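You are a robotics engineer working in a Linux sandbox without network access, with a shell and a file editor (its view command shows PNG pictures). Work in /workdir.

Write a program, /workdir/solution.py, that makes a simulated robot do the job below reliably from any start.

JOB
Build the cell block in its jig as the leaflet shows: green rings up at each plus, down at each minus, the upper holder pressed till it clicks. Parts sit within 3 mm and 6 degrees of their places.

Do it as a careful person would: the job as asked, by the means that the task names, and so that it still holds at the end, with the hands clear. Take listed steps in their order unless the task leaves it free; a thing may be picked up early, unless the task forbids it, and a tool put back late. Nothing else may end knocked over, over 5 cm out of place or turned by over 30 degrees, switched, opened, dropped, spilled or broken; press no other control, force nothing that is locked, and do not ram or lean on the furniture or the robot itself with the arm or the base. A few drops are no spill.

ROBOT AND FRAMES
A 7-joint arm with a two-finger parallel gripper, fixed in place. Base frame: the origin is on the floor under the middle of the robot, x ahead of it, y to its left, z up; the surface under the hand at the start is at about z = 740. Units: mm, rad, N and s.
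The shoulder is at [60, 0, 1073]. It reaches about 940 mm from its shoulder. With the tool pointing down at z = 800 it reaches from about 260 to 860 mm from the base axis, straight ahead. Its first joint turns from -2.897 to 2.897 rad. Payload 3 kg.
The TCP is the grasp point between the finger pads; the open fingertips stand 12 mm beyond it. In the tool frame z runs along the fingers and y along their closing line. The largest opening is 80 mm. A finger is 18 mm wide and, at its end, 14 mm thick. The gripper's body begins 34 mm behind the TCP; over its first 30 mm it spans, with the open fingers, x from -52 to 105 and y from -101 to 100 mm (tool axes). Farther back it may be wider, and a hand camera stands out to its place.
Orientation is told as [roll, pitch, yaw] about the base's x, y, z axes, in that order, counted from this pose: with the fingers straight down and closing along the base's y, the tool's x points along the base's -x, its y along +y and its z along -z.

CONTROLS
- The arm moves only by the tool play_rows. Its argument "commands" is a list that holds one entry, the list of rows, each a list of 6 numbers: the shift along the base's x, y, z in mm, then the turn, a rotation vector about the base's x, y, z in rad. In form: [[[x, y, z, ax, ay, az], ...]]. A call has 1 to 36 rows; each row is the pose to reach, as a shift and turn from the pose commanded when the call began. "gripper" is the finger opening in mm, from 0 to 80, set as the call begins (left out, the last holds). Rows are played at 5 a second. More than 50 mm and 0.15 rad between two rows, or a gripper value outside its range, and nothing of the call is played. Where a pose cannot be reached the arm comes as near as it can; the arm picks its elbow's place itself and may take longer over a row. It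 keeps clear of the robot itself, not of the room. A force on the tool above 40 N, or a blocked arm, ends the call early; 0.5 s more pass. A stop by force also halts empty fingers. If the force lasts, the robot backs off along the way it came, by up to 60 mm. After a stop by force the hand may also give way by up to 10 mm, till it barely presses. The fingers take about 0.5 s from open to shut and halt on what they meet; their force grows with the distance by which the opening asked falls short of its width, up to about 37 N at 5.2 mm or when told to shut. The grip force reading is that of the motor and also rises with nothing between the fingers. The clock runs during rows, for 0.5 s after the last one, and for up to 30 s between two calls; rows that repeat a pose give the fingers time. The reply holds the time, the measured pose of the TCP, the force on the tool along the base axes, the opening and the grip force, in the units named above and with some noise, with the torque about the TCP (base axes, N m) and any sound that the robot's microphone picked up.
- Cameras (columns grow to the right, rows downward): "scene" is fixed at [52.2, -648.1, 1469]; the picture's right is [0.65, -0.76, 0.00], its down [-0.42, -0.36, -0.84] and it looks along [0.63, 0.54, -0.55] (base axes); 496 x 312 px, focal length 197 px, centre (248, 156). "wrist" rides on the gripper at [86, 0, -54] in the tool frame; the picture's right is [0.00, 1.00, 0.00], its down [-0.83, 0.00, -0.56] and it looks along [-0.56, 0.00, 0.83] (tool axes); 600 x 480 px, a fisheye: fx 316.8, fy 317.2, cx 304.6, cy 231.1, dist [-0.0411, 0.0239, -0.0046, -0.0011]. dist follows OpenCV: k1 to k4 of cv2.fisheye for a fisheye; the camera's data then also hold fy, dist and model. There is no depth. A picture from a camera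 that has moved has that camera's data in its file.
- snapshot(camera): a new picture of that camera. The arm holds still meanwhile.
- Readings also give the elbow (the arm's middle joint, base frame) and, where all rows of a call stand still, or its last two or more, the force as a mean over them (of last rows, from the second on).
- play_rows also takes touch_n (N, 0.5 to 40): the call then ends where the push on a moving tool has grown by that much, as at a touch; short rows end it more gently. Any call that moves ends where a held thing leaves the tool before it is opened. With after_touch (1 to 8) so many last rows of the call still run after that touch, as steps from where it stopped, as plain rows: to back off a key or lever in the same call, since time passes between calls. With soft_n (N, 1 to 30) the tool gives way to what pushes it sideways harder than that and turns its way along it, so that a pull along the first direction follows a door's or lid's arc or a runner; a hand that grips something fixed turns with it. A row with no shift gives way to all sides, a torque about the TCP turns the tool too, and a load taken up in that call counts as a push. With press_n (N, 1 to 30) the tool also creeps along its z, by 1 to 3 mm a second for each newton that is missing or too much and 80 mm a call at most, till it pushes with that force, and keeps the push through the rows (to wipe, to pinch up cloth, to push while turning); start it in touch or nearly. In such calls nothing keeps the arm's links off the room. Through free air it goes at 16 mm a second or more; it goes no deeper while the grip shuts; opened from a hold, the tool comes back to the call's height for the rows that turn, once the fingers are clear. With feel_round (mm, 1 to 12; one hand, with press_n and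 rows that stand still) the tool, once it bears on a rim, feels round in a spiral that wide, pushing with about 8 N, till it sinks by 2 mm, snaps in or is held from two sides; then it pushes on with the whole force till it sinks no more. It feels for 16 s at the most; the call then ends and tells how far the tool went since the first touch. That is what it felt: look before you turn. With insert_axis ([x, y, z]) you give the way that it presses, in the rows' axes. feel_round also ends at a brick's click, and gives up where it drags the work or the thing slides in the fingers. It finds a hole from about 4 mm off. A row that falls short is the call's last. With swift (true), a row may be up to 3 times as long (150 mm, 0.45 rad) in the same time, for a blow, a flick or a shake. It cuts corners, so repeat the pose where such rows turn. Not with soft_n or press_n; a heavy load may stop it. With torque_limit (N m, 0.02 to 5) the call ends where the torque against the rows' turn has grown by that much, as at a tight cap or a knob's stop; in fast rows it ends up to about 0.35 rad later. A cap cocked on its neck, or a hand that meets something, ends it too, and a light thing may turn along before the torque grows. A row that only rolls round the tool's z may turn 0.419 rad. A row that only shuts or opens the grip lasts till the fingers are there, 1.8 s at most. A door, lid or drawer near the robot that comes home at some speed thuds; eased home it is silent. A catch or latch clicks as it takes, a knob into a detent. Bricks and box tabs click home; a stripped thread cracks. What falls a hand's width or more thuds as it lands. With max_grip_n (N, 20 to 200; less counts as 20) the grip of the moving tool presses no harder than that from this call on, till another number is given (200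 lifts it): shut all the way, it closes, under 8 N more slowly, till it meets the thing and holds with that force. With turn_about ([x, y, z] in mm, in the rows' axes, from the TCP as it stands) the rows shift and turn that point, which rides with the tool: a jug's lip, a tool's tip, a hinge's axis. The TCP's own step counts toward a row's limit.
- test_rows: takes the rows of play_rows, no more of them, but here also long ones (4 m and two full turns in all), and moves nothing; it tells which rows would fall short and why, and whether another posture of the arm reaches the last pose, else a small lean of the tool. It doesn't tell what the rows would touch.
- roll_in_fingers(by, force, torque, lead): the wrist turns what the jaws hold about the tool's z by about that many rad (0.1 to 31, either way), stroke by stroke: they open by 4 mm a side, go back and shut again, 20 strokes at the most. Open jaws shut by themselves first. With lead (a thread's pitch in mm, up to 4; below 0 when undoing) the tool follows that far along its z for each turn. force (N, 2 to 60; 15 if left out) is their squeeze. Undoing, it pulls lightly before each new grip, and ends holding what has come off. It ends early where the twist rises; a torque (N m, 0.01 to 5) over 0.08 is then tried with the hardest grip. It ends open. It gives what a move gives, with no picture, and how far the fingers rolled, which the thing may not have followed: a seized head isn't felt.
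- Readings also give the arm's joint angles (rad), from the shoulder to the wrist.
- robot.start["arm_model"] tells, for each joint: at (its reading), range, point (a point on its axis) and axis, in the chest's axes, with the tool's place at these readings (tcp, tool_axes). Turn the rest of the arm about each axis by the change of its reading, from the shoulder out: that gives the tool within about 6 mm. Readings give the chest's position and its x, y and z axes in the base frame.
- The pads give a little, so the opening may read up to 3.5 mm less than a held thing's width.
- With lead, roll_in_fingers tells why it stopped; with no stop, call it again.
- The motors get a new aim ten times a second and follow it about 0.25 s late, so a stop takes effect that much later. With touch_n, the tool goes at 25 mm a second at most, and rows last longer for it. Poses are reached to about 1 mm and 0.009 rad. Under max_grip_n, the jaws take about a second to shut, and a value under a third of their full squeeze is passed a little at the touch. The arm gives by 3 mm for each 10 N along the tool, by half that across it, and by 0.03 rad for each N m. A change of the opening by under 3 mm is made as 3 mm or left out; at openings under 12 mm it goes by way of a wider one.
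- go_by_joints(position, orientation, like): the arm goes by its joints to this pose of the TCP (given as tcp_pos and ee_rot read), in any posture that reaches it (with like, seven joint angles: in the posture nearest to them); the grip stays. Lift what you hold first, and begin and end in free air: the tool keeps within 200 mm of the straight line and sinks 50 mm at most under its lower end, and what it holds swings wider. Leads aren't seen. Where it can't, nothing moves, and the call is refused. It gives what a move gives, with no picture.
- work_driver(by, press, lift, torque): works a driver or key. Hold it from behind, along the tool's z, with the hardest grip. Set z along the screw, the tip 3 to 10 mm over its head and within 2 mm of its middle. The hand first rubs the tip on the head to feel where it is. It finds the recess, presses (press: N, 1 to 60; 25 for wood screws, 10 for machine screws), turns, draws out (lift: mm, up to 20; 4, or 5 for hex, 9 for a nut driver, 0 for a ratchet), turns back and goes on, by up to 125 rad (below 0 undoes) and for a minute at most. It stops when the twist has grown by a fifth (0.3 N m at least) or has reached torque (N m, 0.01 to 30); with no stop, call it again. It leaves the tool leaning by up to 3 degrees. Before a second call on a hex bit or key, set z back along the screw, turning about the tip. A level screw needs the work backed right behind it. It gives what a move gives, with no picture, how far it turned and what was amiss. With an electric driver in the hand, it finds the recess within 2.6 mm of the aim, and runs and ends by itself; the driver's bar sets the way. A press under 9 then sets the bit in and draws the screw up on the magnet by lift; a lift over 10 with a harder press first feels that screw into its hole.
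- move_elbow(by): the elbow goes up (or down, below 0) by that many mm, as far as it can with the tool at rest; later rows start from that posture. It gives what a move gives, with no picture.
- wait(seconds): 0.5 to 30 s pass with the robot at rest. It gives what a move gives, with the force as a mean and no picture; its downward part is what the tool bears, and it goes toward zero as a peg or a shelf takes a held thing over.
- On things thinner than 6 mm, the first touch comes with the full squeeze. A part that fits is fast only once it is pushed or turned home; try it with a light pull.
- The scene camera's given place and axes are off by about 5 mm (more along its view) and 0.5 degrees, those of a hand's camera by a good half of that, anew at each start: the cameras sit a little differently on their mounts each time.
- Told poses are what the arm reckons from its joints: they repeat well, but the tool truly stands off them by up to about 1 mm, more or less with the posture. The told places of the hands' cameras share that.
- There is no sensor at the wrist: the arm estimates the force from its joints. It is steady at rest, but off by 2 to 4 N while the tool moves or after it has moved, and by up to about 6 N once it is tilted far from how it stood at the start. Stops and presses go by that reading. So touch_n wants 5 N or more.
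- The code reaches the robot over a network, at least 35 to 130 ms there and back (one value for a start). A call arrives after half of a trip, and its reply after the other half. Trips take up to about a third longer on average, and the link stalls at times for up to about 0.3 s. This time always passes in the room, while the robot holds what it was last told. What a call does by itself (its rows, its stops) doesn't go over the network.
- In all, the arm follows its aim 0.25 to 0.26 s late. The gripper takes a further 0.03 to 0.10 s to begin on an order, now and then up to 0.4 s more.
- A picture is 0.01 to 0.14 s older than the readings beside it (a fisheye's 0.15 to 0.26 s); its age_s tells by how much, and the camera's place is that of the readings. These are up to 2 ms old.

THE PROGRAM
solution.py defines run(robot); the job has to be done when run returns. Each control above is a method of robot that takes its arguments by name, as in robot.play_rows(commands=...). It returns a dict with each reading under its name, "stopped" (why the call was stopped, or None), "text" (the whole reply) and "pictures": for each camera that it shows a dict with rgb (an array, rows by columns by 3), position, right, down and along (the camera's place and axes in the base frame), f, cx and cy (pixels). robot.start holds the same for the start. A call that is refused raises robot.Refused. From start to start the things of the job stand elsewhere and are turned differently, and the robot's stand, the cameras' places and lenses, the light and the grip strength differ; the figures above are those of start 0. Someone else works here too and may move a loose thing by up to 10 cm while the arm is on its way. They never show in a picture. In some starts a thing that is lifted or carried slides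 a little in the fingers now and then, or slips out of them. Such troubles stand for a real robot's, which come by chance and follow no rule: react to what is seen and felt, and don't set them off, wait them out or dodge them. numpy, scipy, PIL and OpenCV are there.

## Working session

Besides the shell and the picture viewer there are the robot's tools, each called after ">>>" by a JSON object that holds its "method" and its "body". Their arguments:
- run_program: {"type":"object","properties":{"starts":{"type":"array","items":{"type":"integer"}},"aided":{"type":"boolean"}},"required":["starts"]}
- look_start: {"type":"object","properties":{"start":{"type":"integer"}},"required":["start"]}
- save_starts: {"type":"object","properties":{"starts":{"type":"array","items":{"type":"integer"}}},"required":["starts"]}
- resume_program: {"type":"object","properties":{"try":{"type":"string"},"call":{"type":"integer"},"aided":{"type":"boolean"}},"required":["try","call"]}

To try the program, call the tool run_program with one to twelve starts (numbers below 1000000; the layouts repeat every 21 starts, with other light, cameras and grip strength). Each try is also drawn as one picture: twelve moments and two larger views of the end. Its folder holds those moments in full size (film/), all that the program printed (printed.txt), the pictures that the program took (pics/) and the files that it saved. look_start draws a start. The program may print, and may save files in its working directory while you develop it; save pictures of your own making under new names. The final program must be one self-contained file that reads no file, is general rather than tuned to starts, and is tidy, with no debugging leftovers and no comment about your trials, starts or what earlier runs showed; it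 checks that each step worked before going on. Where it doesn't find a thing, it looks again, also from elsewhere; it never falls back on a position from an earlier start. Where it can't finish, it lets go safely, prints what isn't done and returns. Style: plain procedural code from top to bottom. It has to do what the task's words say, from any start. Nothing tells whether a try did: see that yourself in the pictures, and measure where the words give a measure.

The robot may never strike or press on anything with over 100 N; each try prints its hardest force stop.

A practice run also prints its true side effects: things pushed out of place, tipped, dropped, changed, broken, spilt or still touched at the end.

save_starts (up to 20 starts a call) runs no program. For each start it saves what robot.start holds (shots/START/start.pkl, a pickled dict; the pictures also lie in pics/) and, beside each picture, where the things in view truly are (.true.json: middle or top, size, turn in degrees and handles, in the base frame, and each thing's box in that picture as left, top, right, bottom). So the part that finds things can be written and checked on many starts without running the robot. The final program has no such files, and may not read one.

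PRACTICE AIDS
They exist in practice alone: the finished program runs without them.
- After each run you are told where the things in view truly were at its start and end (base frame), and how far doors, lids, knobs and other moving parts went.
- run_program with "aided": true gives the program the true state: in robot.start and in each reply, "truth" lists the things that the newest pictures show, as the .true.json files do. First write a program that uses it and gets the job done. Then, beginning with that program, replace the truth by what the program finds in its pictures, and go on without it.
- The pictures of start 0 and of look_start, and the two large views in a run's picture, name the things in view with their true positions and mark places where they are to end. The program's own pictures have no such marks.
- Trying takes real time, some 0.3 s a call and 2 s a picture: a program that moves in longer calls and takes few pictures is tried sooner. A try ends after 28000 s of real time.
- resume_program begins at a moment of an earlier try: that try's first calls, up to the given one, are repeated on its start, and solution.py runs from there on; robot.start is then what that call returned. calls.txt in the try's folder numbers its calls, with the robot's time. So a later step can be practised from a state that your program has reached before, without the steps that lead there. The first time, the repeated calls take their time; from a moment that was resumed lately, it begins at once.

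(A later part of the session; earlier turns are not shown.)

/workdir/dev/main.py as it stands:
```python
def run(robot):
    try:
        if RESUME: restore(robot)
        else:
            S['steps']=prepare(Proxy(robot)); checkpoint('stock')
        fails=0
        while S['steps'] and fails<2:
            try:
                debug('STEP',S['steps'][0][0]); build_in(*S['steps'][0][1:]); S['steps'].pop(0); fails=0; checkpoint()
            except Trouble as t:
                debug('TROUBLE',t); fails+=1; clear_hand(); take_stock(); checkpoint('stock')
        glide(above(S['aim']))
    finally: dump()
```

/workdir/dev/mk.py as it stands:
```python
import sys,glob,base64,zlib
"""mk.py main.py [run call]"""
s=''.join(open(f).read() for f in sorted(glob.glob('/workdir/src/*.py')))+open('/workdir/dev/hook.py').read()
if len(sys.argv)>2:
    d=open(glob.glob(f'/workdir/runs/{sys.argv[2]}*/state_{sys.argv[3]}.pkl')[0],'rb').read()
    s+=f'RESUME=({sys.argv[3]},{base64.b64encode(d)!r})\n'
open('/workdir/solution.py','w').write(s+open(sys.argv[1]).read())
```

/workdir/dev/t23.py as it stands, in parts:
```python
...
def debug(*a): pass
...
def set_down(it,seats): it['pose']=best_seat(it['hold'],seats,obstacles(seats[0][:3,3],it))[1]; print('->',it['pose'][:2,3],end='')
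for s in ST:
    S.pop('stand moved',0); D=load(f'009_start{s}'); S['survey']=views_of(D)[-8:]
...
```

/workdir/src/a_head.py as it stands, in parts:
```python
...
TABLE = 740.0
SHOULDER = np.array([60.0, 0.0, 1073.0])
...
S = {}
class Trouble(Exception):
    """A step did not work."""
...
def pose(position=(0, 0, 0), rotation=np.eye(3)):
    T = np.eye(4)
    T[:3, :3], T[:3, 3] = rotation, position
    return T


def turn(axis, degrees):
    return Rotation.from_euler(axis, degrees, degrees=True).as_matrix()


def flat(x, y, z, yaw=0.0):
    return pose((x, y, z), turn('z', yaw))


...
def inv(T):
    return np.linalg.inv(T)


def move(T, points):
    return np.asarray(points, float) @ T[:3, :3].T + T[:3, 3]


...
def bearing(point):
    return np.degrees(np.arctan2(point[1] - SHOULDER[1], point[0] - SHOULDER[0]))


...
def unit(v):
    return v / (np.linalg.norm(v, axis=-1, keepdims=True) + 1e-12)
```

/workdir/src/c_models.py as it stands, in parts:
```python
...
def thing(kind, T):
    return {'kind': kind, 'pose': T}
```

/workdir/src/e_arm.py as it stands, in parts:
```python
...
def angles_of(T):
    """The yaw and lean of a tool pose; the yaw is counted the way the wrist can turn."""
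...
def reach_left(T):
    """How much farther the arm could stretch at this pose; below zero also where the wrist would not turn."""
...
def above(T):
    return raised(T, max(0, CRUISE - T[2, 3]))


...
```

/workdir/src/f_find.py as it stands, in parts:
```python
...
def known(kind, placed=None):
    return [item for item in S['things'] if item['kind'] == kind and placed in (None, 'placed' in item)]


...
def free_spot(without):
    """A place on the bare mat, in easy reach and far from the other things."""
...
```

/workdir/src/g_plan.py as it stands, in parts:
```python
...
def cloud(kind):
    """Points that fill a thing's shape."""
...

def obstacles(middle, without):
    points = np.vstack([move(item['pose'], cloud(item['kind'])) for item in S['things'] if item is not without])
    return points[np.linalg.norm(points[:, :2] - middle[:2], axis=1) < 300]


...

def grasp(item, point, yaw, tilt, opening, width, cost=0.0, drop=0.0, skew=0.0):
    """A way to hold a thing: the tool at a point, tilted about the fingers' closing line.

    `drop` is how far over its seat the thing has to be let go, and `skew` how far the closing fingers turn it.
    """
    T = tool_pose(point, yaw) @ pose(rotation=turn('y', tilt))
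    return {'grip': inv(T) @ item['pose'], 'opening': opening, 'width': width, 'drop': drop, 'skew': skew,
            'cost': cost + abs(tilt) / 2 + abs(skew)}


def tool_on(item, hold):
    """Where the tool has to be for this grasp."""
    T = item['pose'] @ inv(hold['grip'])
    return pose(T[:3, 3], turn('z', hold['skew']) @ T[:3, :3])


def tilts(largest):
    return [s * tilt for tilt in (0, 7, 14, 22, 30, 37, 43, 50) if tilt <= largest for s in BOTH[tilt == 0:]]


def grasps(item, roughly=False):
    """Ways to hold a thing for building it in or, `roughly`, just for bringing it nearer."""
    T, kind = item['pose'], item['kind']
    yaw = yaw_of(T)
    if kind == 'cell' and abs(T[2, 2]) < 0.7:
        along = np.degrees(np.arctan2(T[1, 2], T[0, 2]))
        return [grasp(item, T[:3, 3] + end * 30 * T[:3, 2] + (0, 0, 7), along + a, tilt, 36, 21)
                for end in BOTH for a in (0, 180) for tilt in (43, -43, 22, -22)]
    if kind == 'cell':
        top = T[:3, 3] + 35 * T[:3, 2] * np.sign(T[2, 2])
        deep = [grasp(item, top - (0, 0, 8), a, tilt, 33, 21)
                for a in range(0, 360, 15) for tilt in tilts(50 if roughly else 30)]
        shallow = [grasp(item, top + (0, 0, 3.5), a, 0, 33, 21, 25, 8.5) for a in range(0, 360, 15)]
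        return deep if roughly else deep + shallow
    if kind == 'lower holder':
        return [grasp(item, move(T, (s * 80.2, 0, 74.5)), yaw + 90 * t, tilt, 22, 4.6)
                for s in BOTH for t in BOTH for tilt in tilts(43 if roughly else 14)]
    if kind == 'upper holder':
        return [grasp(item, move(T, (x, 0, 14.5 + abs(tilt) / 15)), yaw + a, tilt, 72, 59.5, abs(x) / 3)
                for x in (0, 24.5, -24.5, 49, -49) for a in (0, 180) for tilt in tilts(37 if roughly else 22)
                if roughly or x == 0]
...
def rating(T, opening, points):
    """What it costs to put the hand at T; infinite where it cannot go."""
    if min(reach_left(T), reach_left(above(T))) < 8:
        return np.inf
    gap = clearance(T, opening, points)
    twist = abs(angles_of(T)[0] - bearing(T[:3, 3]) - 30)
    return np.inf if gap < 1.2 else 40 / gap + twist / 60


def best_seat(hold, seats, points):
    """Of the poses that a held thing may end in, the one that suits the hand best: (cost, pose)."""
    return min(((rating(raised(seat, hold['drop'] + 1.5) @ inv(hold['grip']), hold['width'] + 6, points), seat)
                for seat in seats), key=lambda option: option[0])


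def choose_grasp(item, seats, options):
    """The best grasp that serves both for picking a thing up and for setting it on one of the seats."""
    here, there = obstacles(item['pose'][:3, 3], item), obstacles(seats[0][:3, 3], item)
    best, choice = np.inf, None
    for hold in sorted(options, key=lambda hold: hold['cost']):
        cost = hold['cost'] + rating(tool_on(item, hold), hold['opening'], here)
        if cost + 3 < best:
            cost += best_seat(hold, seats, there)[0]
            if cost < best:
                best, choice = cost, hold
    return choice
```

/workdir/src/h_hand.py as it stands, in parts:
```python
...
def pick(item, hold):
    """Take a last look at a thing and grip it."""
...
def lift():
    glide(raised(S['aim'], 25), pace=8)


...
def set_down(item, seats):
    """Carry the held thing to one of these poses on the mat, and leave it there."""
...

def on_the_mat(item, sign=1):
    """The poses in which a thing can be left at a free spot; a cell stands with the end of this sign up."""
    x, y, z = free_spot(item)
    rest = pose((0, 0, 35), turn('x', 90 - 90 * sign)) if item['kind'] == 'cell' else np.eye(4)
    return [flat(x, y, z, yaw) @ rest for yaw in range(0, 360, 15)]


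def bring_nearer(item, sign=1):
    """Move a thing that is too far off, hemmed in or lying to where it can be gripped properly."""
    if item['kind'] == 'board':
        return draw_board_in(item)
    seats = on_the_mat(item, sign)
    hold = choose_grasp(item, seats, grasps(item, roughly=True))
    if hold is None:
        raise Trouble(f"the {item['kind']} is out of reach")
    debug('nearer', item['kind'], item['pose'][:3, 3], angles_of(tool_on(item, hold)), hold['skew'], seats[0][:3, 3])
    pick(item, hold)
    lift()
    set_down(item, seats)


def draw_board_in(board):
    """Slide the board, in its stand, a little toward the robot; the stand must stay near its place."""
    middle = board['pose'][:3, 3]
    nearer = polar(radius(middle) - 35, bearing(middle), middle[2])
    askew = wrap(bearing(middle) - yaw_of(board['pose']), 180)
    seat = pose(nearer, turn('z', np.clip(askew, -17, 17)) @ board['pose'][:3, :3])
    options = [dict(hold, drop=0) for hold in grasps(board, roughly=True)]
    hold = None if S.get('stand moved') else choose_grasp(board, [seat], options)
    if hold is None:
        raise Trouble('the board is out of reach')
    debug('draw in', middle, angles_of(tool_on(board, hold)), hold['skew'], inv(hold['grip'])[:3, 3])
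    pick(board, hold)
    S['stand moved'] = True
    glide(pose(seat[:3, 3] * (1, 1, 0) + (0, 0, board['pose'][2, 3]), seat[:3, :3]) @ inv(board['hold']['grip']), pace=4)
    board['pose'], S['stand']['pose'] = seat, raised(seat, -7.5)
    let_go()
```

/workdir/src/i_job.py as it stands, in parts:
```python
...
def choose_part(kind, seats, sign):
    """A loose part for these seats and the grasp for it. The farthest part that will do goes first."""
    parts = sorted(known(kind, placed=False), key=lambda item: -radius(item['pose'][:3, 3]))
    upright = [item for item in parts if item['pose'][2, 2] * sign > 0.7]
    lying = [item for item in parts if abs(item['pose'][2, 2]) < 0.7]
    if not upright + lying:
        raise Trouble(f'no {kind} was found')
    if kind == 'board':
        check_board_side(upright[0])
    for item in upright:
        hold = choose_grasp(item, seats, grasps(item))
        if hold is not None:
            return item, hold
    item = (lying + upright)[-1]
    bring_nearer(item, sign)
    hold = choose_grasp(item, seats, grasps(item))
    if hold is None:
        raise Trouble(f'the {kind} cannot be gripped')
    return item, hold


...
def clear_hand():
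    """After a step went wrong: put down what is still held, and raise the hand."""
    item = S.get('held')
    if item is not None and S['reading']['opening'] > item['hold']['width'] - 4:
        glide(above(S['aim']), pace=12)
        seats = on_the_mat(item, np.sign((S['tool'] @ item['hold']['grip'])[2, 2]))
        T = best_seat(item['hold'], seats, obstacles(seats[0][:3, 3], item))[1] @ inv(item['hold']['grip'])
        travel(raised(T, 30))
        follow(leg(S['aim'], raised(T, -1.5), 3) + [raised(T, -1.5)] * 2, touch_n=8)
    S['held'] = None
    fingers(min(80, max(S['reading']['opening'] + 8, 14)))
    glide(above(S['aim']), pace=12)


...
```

View /workdir/dev/a.png

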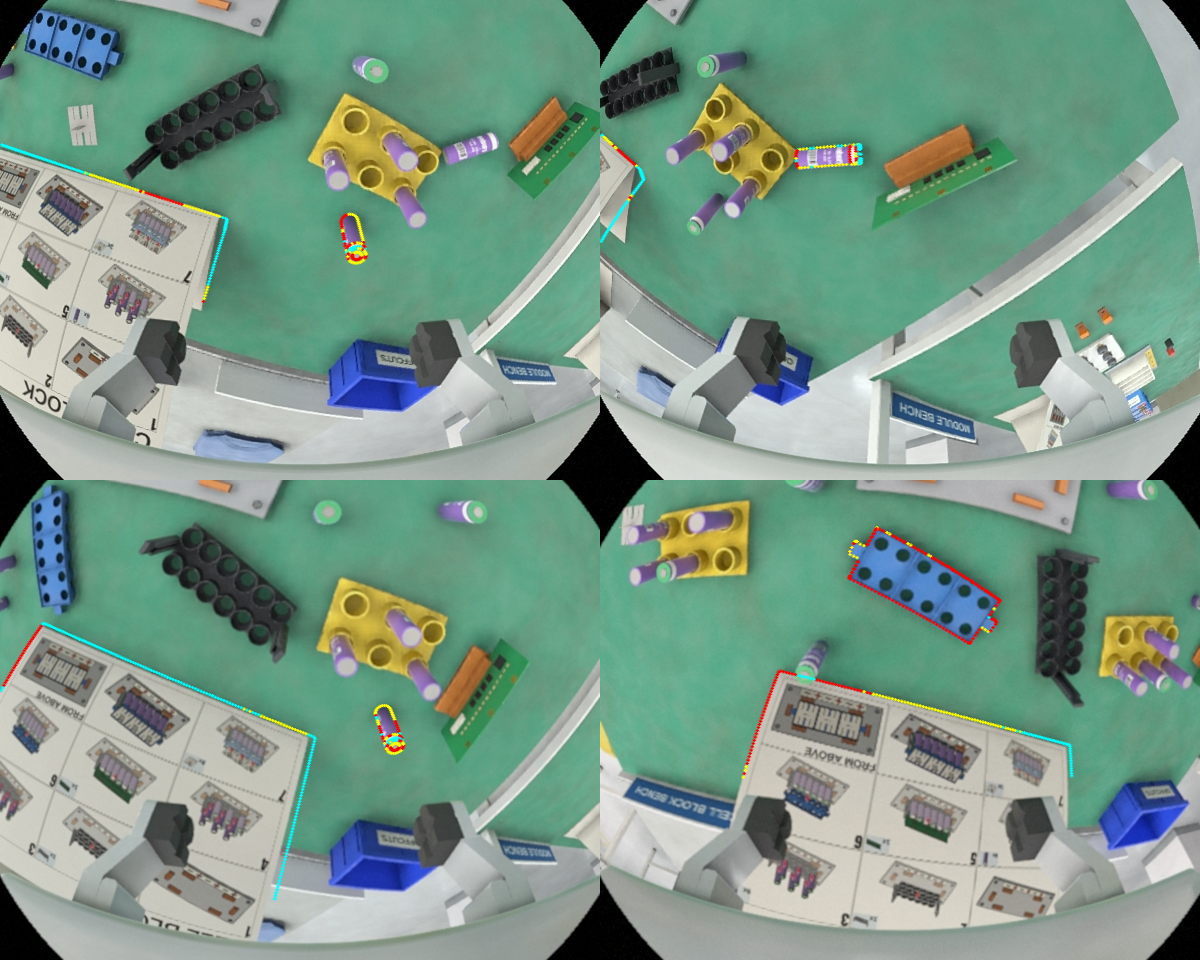

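```bash
cd /workdir; python - <<'E'
import cv2,glob,numpy as np
fs=sorted(glob.glob('runs/010_start0/film/*.png')); ims=[cv2.imread(f) for f in fs]; print(ims[0].shape)
ims=[ims[i] for i in (1,3,5,7,9,10)]
cv2.imwrite('dev/a.png',np.vstack([np.hstack(ims[:3]),np.hstack(ims[3:])]))
E
```

```text
(400, 640, 3)
```

View /workdir/dev/a.png

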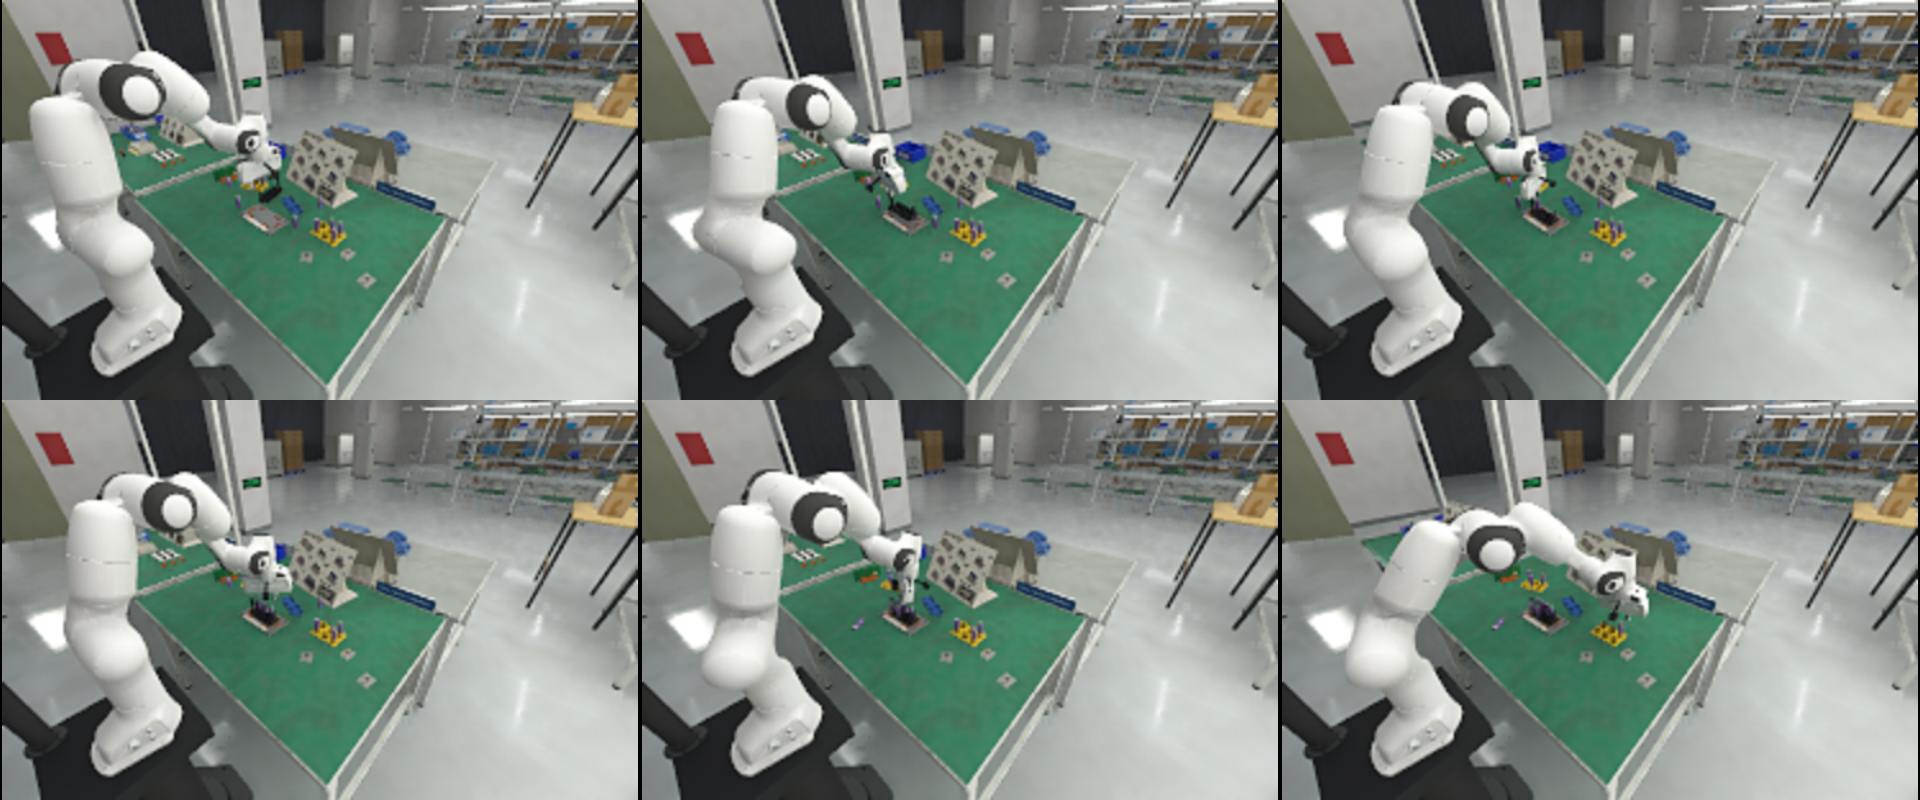

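```bash
cd /workdir; python - <<'E'
p='src/g_plan.py'; s=open(p).read()
a=s.index("def obstacles("); b=s.index("def grasp(item")
s=s[:a]+'''def obstacles(middle, *without):
    points = np.vstack([move(item['pose'], cloud(item['kind'])) for item in S['things']
                        if not any(item is other for other in without)])
    return points[np.linalg.norm(points[:, :2] - middle[:2], axis=1) < 330]


def clearance(T, opening, points):
    """The least distance of fingers, hand, camera and wrist from these points and from the bench."""
    y = opening / 2
    boxes = np.array([[(-9, y, -3), (9, y + 14, 12)], [(-10, y, -34), (10, y + 22, -3)],
                      [(-52, -101, -260), (52, 101, -34)], [(52, -35, -120), (105, 35, -34)]], float)
    wrist = 88 * unit(move(inv(T), SHOULDER) * (1, 1, 0)) - (0, 0, 207)
    lowest = T[2, 3] + np.minimum(boxes[:, 0] * T[2, :3], boxes[:, 1] * T[2, :3]).sum(1).min()
    p = move(inv(T), points[points[:, 2] > lowest - 12])
    gaps = [np.linalg.norm(p - wrist, axis=1).min(initial=82) - 70]
    p[:, 1] = abs(p[:, 1])
    gaps += [np.linalg.norm(np.maximum(np.maximum(low - p, p - high), 0), axis=1).min(initial=12) for low, high in boxes]
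    return min(*gaps, 4 * (lowest - TABLE))


'''+s[b:]
s=s.replace('''        deep = [grasp(item, top - (0, 0, 8), a, tilt, 33, 21)
                for a in range(0, 360, 15) for tilt in tilts(50 if roughly else 30)]
''','''        deep = [grasp(item, top - (0, 0, depth), a, tilt, 33, 21, 8 - depth) for depth in (8, 0)
                for a in range(0, 360, 15) for tilt in tilts(50 if roughly else 30)]
''')
s=s.replace('''def choose_grasp(item, seats, options):''','''def choose_grasp(item, seats, options, ignoring=()):''')
s=s.replace("here, there = obstacles(item['pose'][:3, 3], item), obstacles","here, there = obstacles(item['pose'][:3, 3], item, *ignoring), obstacles")
open(p,'w').write(s)
p='src/h_hand.py'; s=open(p).read()
a=s.index("def bring_nearer("); b=s.index("def draw_board_in(")
s=s[:a]+'''def cells_in_the_way(item, seats):
    """The loose cells that have to go before the hand can get at a thing."""
    cells = [cell for cell in known('cell', placed=False) if cell is not item]
    cells.sort(key=lambda cell: np.linalg.norm(cell['pose'][:3, 3] - item['pose'][:3, 3]))
    for count in range(5):
        hold = choose_grasp(item, seats, grasps(item, roughly=True), cells[:count])
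        if hold is not None:
            return [cell for cell in cells[:count]
                    if clearance(tool_on(item, hold), hold['opening'], move(cell['pose'], cloud('cell'))) < 2]
    raise Trouble(f"the {item['kind']} is out of reach")


def move_to_free_spot(item, sign):
    seats = on_the_mat(item, sign)
    hold = choose_grasp(item, seats, grasps(item, roughly=True))
    if hold is None:
        raise Trouble(f"the {item['kind']} is out of reach")
    debug('nearer', item['kind'], item['pose'][:3, 3], angles_of(tool_on(item, hold)), hold['skew'], seats[0][:3, 3])
    pick(item, hold)
    lift()
    set_down(item, seats)


def bring_nearer(item, sign):
    """Move a thing that is too far off, hemmed in or lying to where it can be gripped properly."""
    if item['kind'] == 'board':
        draw_board_in(item)
        return
    for cell in cells_in_the_way(item, on_the_mat(item, sign)):
        move_to_free_spot(cell, 1 if cell['pose'][2, 2] > 0 else -1)
    move_to_free_spot(item, sign)


'''+s[b:]
open(p,'w').write(s)
E
sed -i "s/,'chips',.*$/)/" dev/t23.py; python dev/t23.py
```

```text
START 0
   low 746 y83 t0 c0 s0;   cel 836 y29 t22 c11 s0;   cel 790 y34 t0 c0 s0;   cel 772 y14 t0 c0 s0;   cel 683 y57 t0 c0 s0;   cel 602 y28 t0 c0 s0;   cel 586 y31 t0 c0 s0;   cel 850 y146 t22 c19 s0;   cel 825 y32 t14 c15 s0;   cel 792 y28 t0 c0 s0;   cel 694 y31 t0 c25 s0;   cel 650 y32 t0 c25 s0;   cel 630 y54 t0 c25 s0;  R boa 885 y-34 t50 c50 s25;   boa 850 y-42 t30 c15 s0;   upp 697 y58 t0 c0 s0;   pla 675 y118 t0 c0 s0;   pla 664 y108 t0 c0 s0;   pla 515 y-31 t0 c0 s0;17.7

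START 2
   low 746 y-22 t0 c0 s0;   cel 836 y-20 t14 c7 s0;   cel 792 y23 t0 c0 s0;   cel 776 y30 t0 c0 s0;   cel 681 y24 t0 c0 s0;   cel 647 y31 t0 c0 s0;   cel 633 y37 t0 c0 s0;   cel 878 y173 t30 c23 s0;   cel 816 y37 t7 c4 s0;   cel 796 y26 t7 c4 s0;   cel 670 y-18 t0 c25 s0;   cel 644 y-42 t0 c25 s0;   cel 625 y41 t0 c25 s0;  R boa 904 y-44 t50 c86 s25;   boa 869 y130 t30 c35 s0;   upp 725 y36 t0 c0 s0;   pla 762 y43 t0 c0 s0;   pla 527 y106 t0 c0 s0;   pla 466 y112 t0 c0 s0;17.6

START 6
   low 805 y80 t0 c0 s0;   cel 804 y16 t7 c4 s0;   cel 787 y72 t0 c0 s0;   cel 769 y24 t0 c0 s0;   cel 696 y34 t0 c0 s0;   cel 681 y35 t0 c0 s0;   cel 572 y29 t0 c0 s0;   cel 826 y28 t14 c15 s0;   cel 786 y34 t0 c0 s0;   cel 763 y29 t0 c0 s0;   cel 716 y129 t0 c25 s0;   cel 694 y16 t0 c25 s0;   cel 671 y24 t0 c25 s0;   boa 784 y117 t0 c0 s0;   upp 750 y96 t0 c0 s0;   pla 854 y145 t30 c15 s0;   pla 748 y109 t0 c0 s0;  R pla 865 y160 t37 c18 s0;-> [451.41 400.5 ]   pla 560 y29 t0 c0 s0;18.0

START 13
   low 719 y37 t0 c0 s0;   cel 848 y182 t22 c19 s0;   cel 797 y14 t7 c4 s0;   cel 718 y26 t0 c0 s0;   cel 658 y31 t0 c0 s0;   cel 641 y78 t0 c0 s0;TROUBLE the cell is out of reach
   cel 803 y28 t7 c4 s0;   cel 755 y34 t0 c0 s0;   cel 739 y29 t0 c0 s0;   cel 702 y-24 t0 c25 s0;   cel 659 y-8 t0 c25 s0;   cel 627 y29 t0 c0 s0;   boa 771 y117 t0 c0 s0;   upp 647 y-94 t22 c11 s0;   pla 753 y106 t22 c11 s0;   pla 583 y-42 t0 c0 s0;   pla 426 y118 t0 c0 s0;14.1

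START 15
   low 747 y18 t0 c0 s0;   cel 840 y16 t22 c11 s0;   cel 766 y25 t0 c0 s0;   cel 722 y30 t0 c0 s0;   cel 693 y35 t0 c0 s0;   cel 655 y31 t0 c0 s0;   cel 554 y35 t0 c0 s0;   cel 865 y148 t30 c23 s0;   cel 818 y18 t7 c4 s0;   cel 801 y29 t7 c4 s0;   cel 704 y-1 t0 c25 s0;   cel 660 y0 t0 c25 s0;   cel 638 y37 t0 c25 s0;   boa 791 y102 t0 c0 s0;  R upp 653 y85 t7 c12 s0;-> [619.94   8.23]   upp 560 y29 t0 c0 s0;   pla 714 y44 t0 c0 s0;   pla 604 y38 t0 c0 s0;   pla 507 y73 t0 c0 s0;19.1

START 16
   low 700 y-32 t0 c0 s0;   cel 866 y165 t30 c23 s0;   cel 800 y26 t7 c4 s0;   cel 731 y26 t0 c0 s0;   cel 623 y35 t0 c0 s0;   cel 622 y38 t0 c0 s0;   cel 525 y24 t0 c0 s0;   cel 794 y27 t0 c0 s0;   cel 760 y33 t0 c0 s0;   cel 733 y29 t0 c0 s0;   cel 702 y22 t0 c25 s0;   cel 660 y-6 t0 c25 s0;   cel 627 y31 t0 c25 s0;   boa 843 y144 t22 c11 s0;   upp 688 y23 t0 c0 s0;   pla 712 y50 t0 c0 s0;  R pla 874 y188 t37 c34 s0;-> [444.74 406.91]   pla 560 y118 t0 c0 s0;  R pla 878 y193 t43 c36 s0;-> [444.74 406.91]   pla 560 y118 t0 c0 s0;20.5
```

```bash
cd /workdir; python - <<'E'
p='src/g_plan.py'; s=open(p).read()
s=s.replace('''        return [grasp(item, T[:3, 3] + end * 30 * T[:3, 2] + (0, 0, 7), along + a, tilt, 36, 21)
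                for end in BOTH for a in (0, 180) for tilt in (43, -43, 22, -22)]''','''        return [grasp(item, T[:3, 3] + x * T[:3, 2] + (0, 0, 6 + abs(tilt) / 30), along + a, tilt, 36, 21, abs(x) / 10)
                for x in (0, 30, -30) for a in (0, 180) for tilt in tilts(43)]''')
s=s.replace('''    if min(reach_left(T), reach_left(above(T))) < 8:''','''    if T[2, 2] > -0.6 or min(reach_left(T), reach_left(above(T))) < 8:''')
open(p,'w').write(s)
p='src/h_hand.py'; s=open(p).read()
a=s.index("def on_the_mat("); b=s.index("def cells_in_the_way(")
s=s[:a]+'''def end_up(item):
    """1 for a thing the right way up, -1 for one upside down, 0 for one on its side."""
    return int(round(item['pose'][2, 2] / 1.4))


def on_the_mat(item, sign):
    """The poses in which a thing can be left at a free spot; for a cell, `sign` tells which end is up."""
    rest = np.eye(4)
    if item['kind'] == 'cell':
        rest = pose((0, 0, 35), turn('x', 90 - 90 * sign)) if sign else pose((0, 0, 10.5), item['pose'][:3, :3])
    x, y, z = free_spot(item)
    return [flat(x, y, z, yaw) @ rest for yaw in range(0, 360, 15)]


'''+s[b:]
a=s.index("    for cell in cells_in_the_way(item, on_the_mat"); b=s.index("def draw_board_in(")
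s=s[:a]+'''    direct = end_up(item) or choose_grasp(item, on_the_mat(item, sign), grasps(item, roughly=True))
    for up in (sign,) if direct else (0, sign):
        for cell in cells_in_the_way(item, on_the_mat(item, up)):
            move_to_free_spot(cell, end_up(cell))
        move_to_free_spot(item, up)


'''+s[b:]
open(p,'w').write(s)
p='src/i_job.py'; s=open(p).read()
s=s.replace("if item['pose'][2, 2] * sign > 0.7]","if end_up(item) == sign]").replace("if abs(item['pose'][2, 2]) < 0.7]","if end_up(item) == 0]")
s=s.replace("""        seats = on_the_mat(item, np.sign((S['tool'] @ item['hold']['grip'])[2, 2]))""","""        item['pose'] = S['aim'] @ item['hold']['grip']
        seats = on_the_mat(item, end_up(item))""")
open(p,'w').write(s)
E
sed -i 's/^for s in ST:/for s in (13,):/' dev/t23.py; python dev/t23.py; python dev/mk.py dev/main.py
```

```text
START 13
   low 719 y37 t0 c0 s0;   cel 848 y182 t22 c19 s0;   cel 797 y14 t7 c4 s0;   cel 718 y26 t0 c0 s0;   cel 658 y31 t0 c0 s0;   cel 641 y78 t0 c0 s0;  R cel 760 y-82 t22 c11 s0;-> [444.53 407.11]TROUBLE the cell is out of reach
   cel 803 y28 t7 c4 s0;   cel 755 y34 t0 c0 s0;   cel 739 y29 t0 c0 s0;   cel 702 y-24 t0 c25 s0;   cel 659 y-8 t0 c25 s0;   cel 627 y29 t0 c0 s0;   boa 771 y117 t0 c0 s0;   upp 647 y-94 t22 c11 s0;   pla 753 y106 t22 c11 s0;   pla 583 y-42 t0 c0 s0;   pla 426 y118 t0 c0 s0;15.2
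```

```bash
cd /workdir; cat >> dev/t23.py <<'E'
it=[c for c in known('cell') if end_up(c)==0][0]; p=it['pose'][:3,3]; print(p,it['pose'][:3,2]); here=obstacles(p,it); seats=on_the_mat(it,1)
for h in grasps(it,True):
    if h['cost']>21: T=tool_on(it,h); print(angles_of(T)-[bearing(p),0,0],round(reach_left(T)),clearance(T,36,here),best_seat(h,seats,here)[0])
E
python dev/t23.py | tail -13
```

```text
[210.43  41.91  -9.62] -1 12.0 3.3543470720266444
[30.43 36.06 -8.28] 319 -73.14719871488796 3.366237442236583
[ 30.43 -36.06   8.28] 140 11.00083632679707 inf
[30.43 41.91 -9.62] 321 -115.17452616350192 3.36639583606055
[ 30.43 -41.91   9.62] 119 12.0 inf
[210.43 -36.06   8.28] -1 -73.28189533330305 inf
[210.43  36.06  -8.28] -1 10.86613970838198 inf
[210.43 -41.91   9.62] -1 -115.30922278191701 inf
[210.43  41.91  -9.62] -1 12.0 inf
[30.43 36.06 -8.28] 274 -73.2818953333026 inf
[ 30.43 -36.06   8.28] 86 10.86613970838198 inf
[30.43 41.91 -9.62] 277 -115.30922278191656 inf
[ 30.43 -41.91   9.62] 65 12.0 inf
```

```bash
cd /workdir; python - <<'E'
p='src/h_hand.py'; s=open(p).read()
a=s.index("def move_to_free_spot("); b=s.index("def draw_board_in(")
s=s[:a]+'''def move_aside(item, seats):
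    hold = choose_grasp(item, seats, grasps(item, roughly=True))
    if hold is None:
        raise Trouble(f"the {item['kind']} is out of reach")
    debug('nearer', item['kind'], item['pose'][:3, 3], angles_of(tool_on(item, hold)), hold['skew'], seats[0][:3, 3])
    pick(item, hold)
    lift()
    set_down(item, seats)


def make_room(item, sign):
    for cell in cells_in_the_way(item, on_the_mat(item, sign)):
        move_aside(cell, on_the_mat(cell, end_up(cell)))


def bring_nearer(item, sign):
    """Move a thing that is too far off, hemmed in or lying to where it can be gripped properly."""
    if end_up(item) == 0 and choose_grasp(item, on_the_mat(item, sign), grasps(item, roughly=True)) is None:
        make_room(item, 0)
        # The hand can stand a cell up best when the end that has to go up points away from the robot.
        move_aside(item, [T for T in on_the_mat(item, 0) if sign * T[:2, 2] @ unit(T[:2, 3] - SHOULDER[:2]) > 0.3])
    make_room(item, sign)
    move_aside(item, on_the_mat(item, sign))


'''+s[b:]
open(p,'w').write(s)
p='src/i_job.py'; s=open(p).read()
s=s.replace("""    bring_nearer(item, sign)
""","""    if kind == 'board':
        draw_board_in(item)
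    else:
        bring_nearer(item, sign)
""")
open(p,'w').write(s)
E
head -n -3 dev/t23.py > dev/x && mv dev/x dev/t23.py; python dev/t23.py; python dev/mk.py dev/main.py
```

```text
START 13
   low 719 y37 t0 c0 s0;   cel 848 y182 t22 c19 s0;   cel 797 y14 t7 c4 s0;   cel 718 y26 t0 c0 s0;   cel 658 y31 t0 c0 s0;   cel 641 y78 t0 c0 s0;  R cel 760 y-82 t22 c11 s0;-> [444.53 407.11]  R cel 560 y-57 t37 c22 s0;-> [444.53 407.11]   cel 560 y28 t0 c0 s0;   cel 803 y28 t7 c4 s0;   cel 755 y34 t0 c0 s0;   cel 739 y29 t0 c0 s0;   cel 702 y-24 t0 c25 s0;   cel 659 y-8 t0 c25 s0;   cel 627 y-31 t0 c25 s0;   boa 771 y117 t0 c0 s0;   upp 647 y-94 t22 c11 s0;   pla 753 y106 t22 c11 s0;   pla 583 y-42 t0 c0 s0;   pla 426 y118 t0 c0 s0;22.4
```

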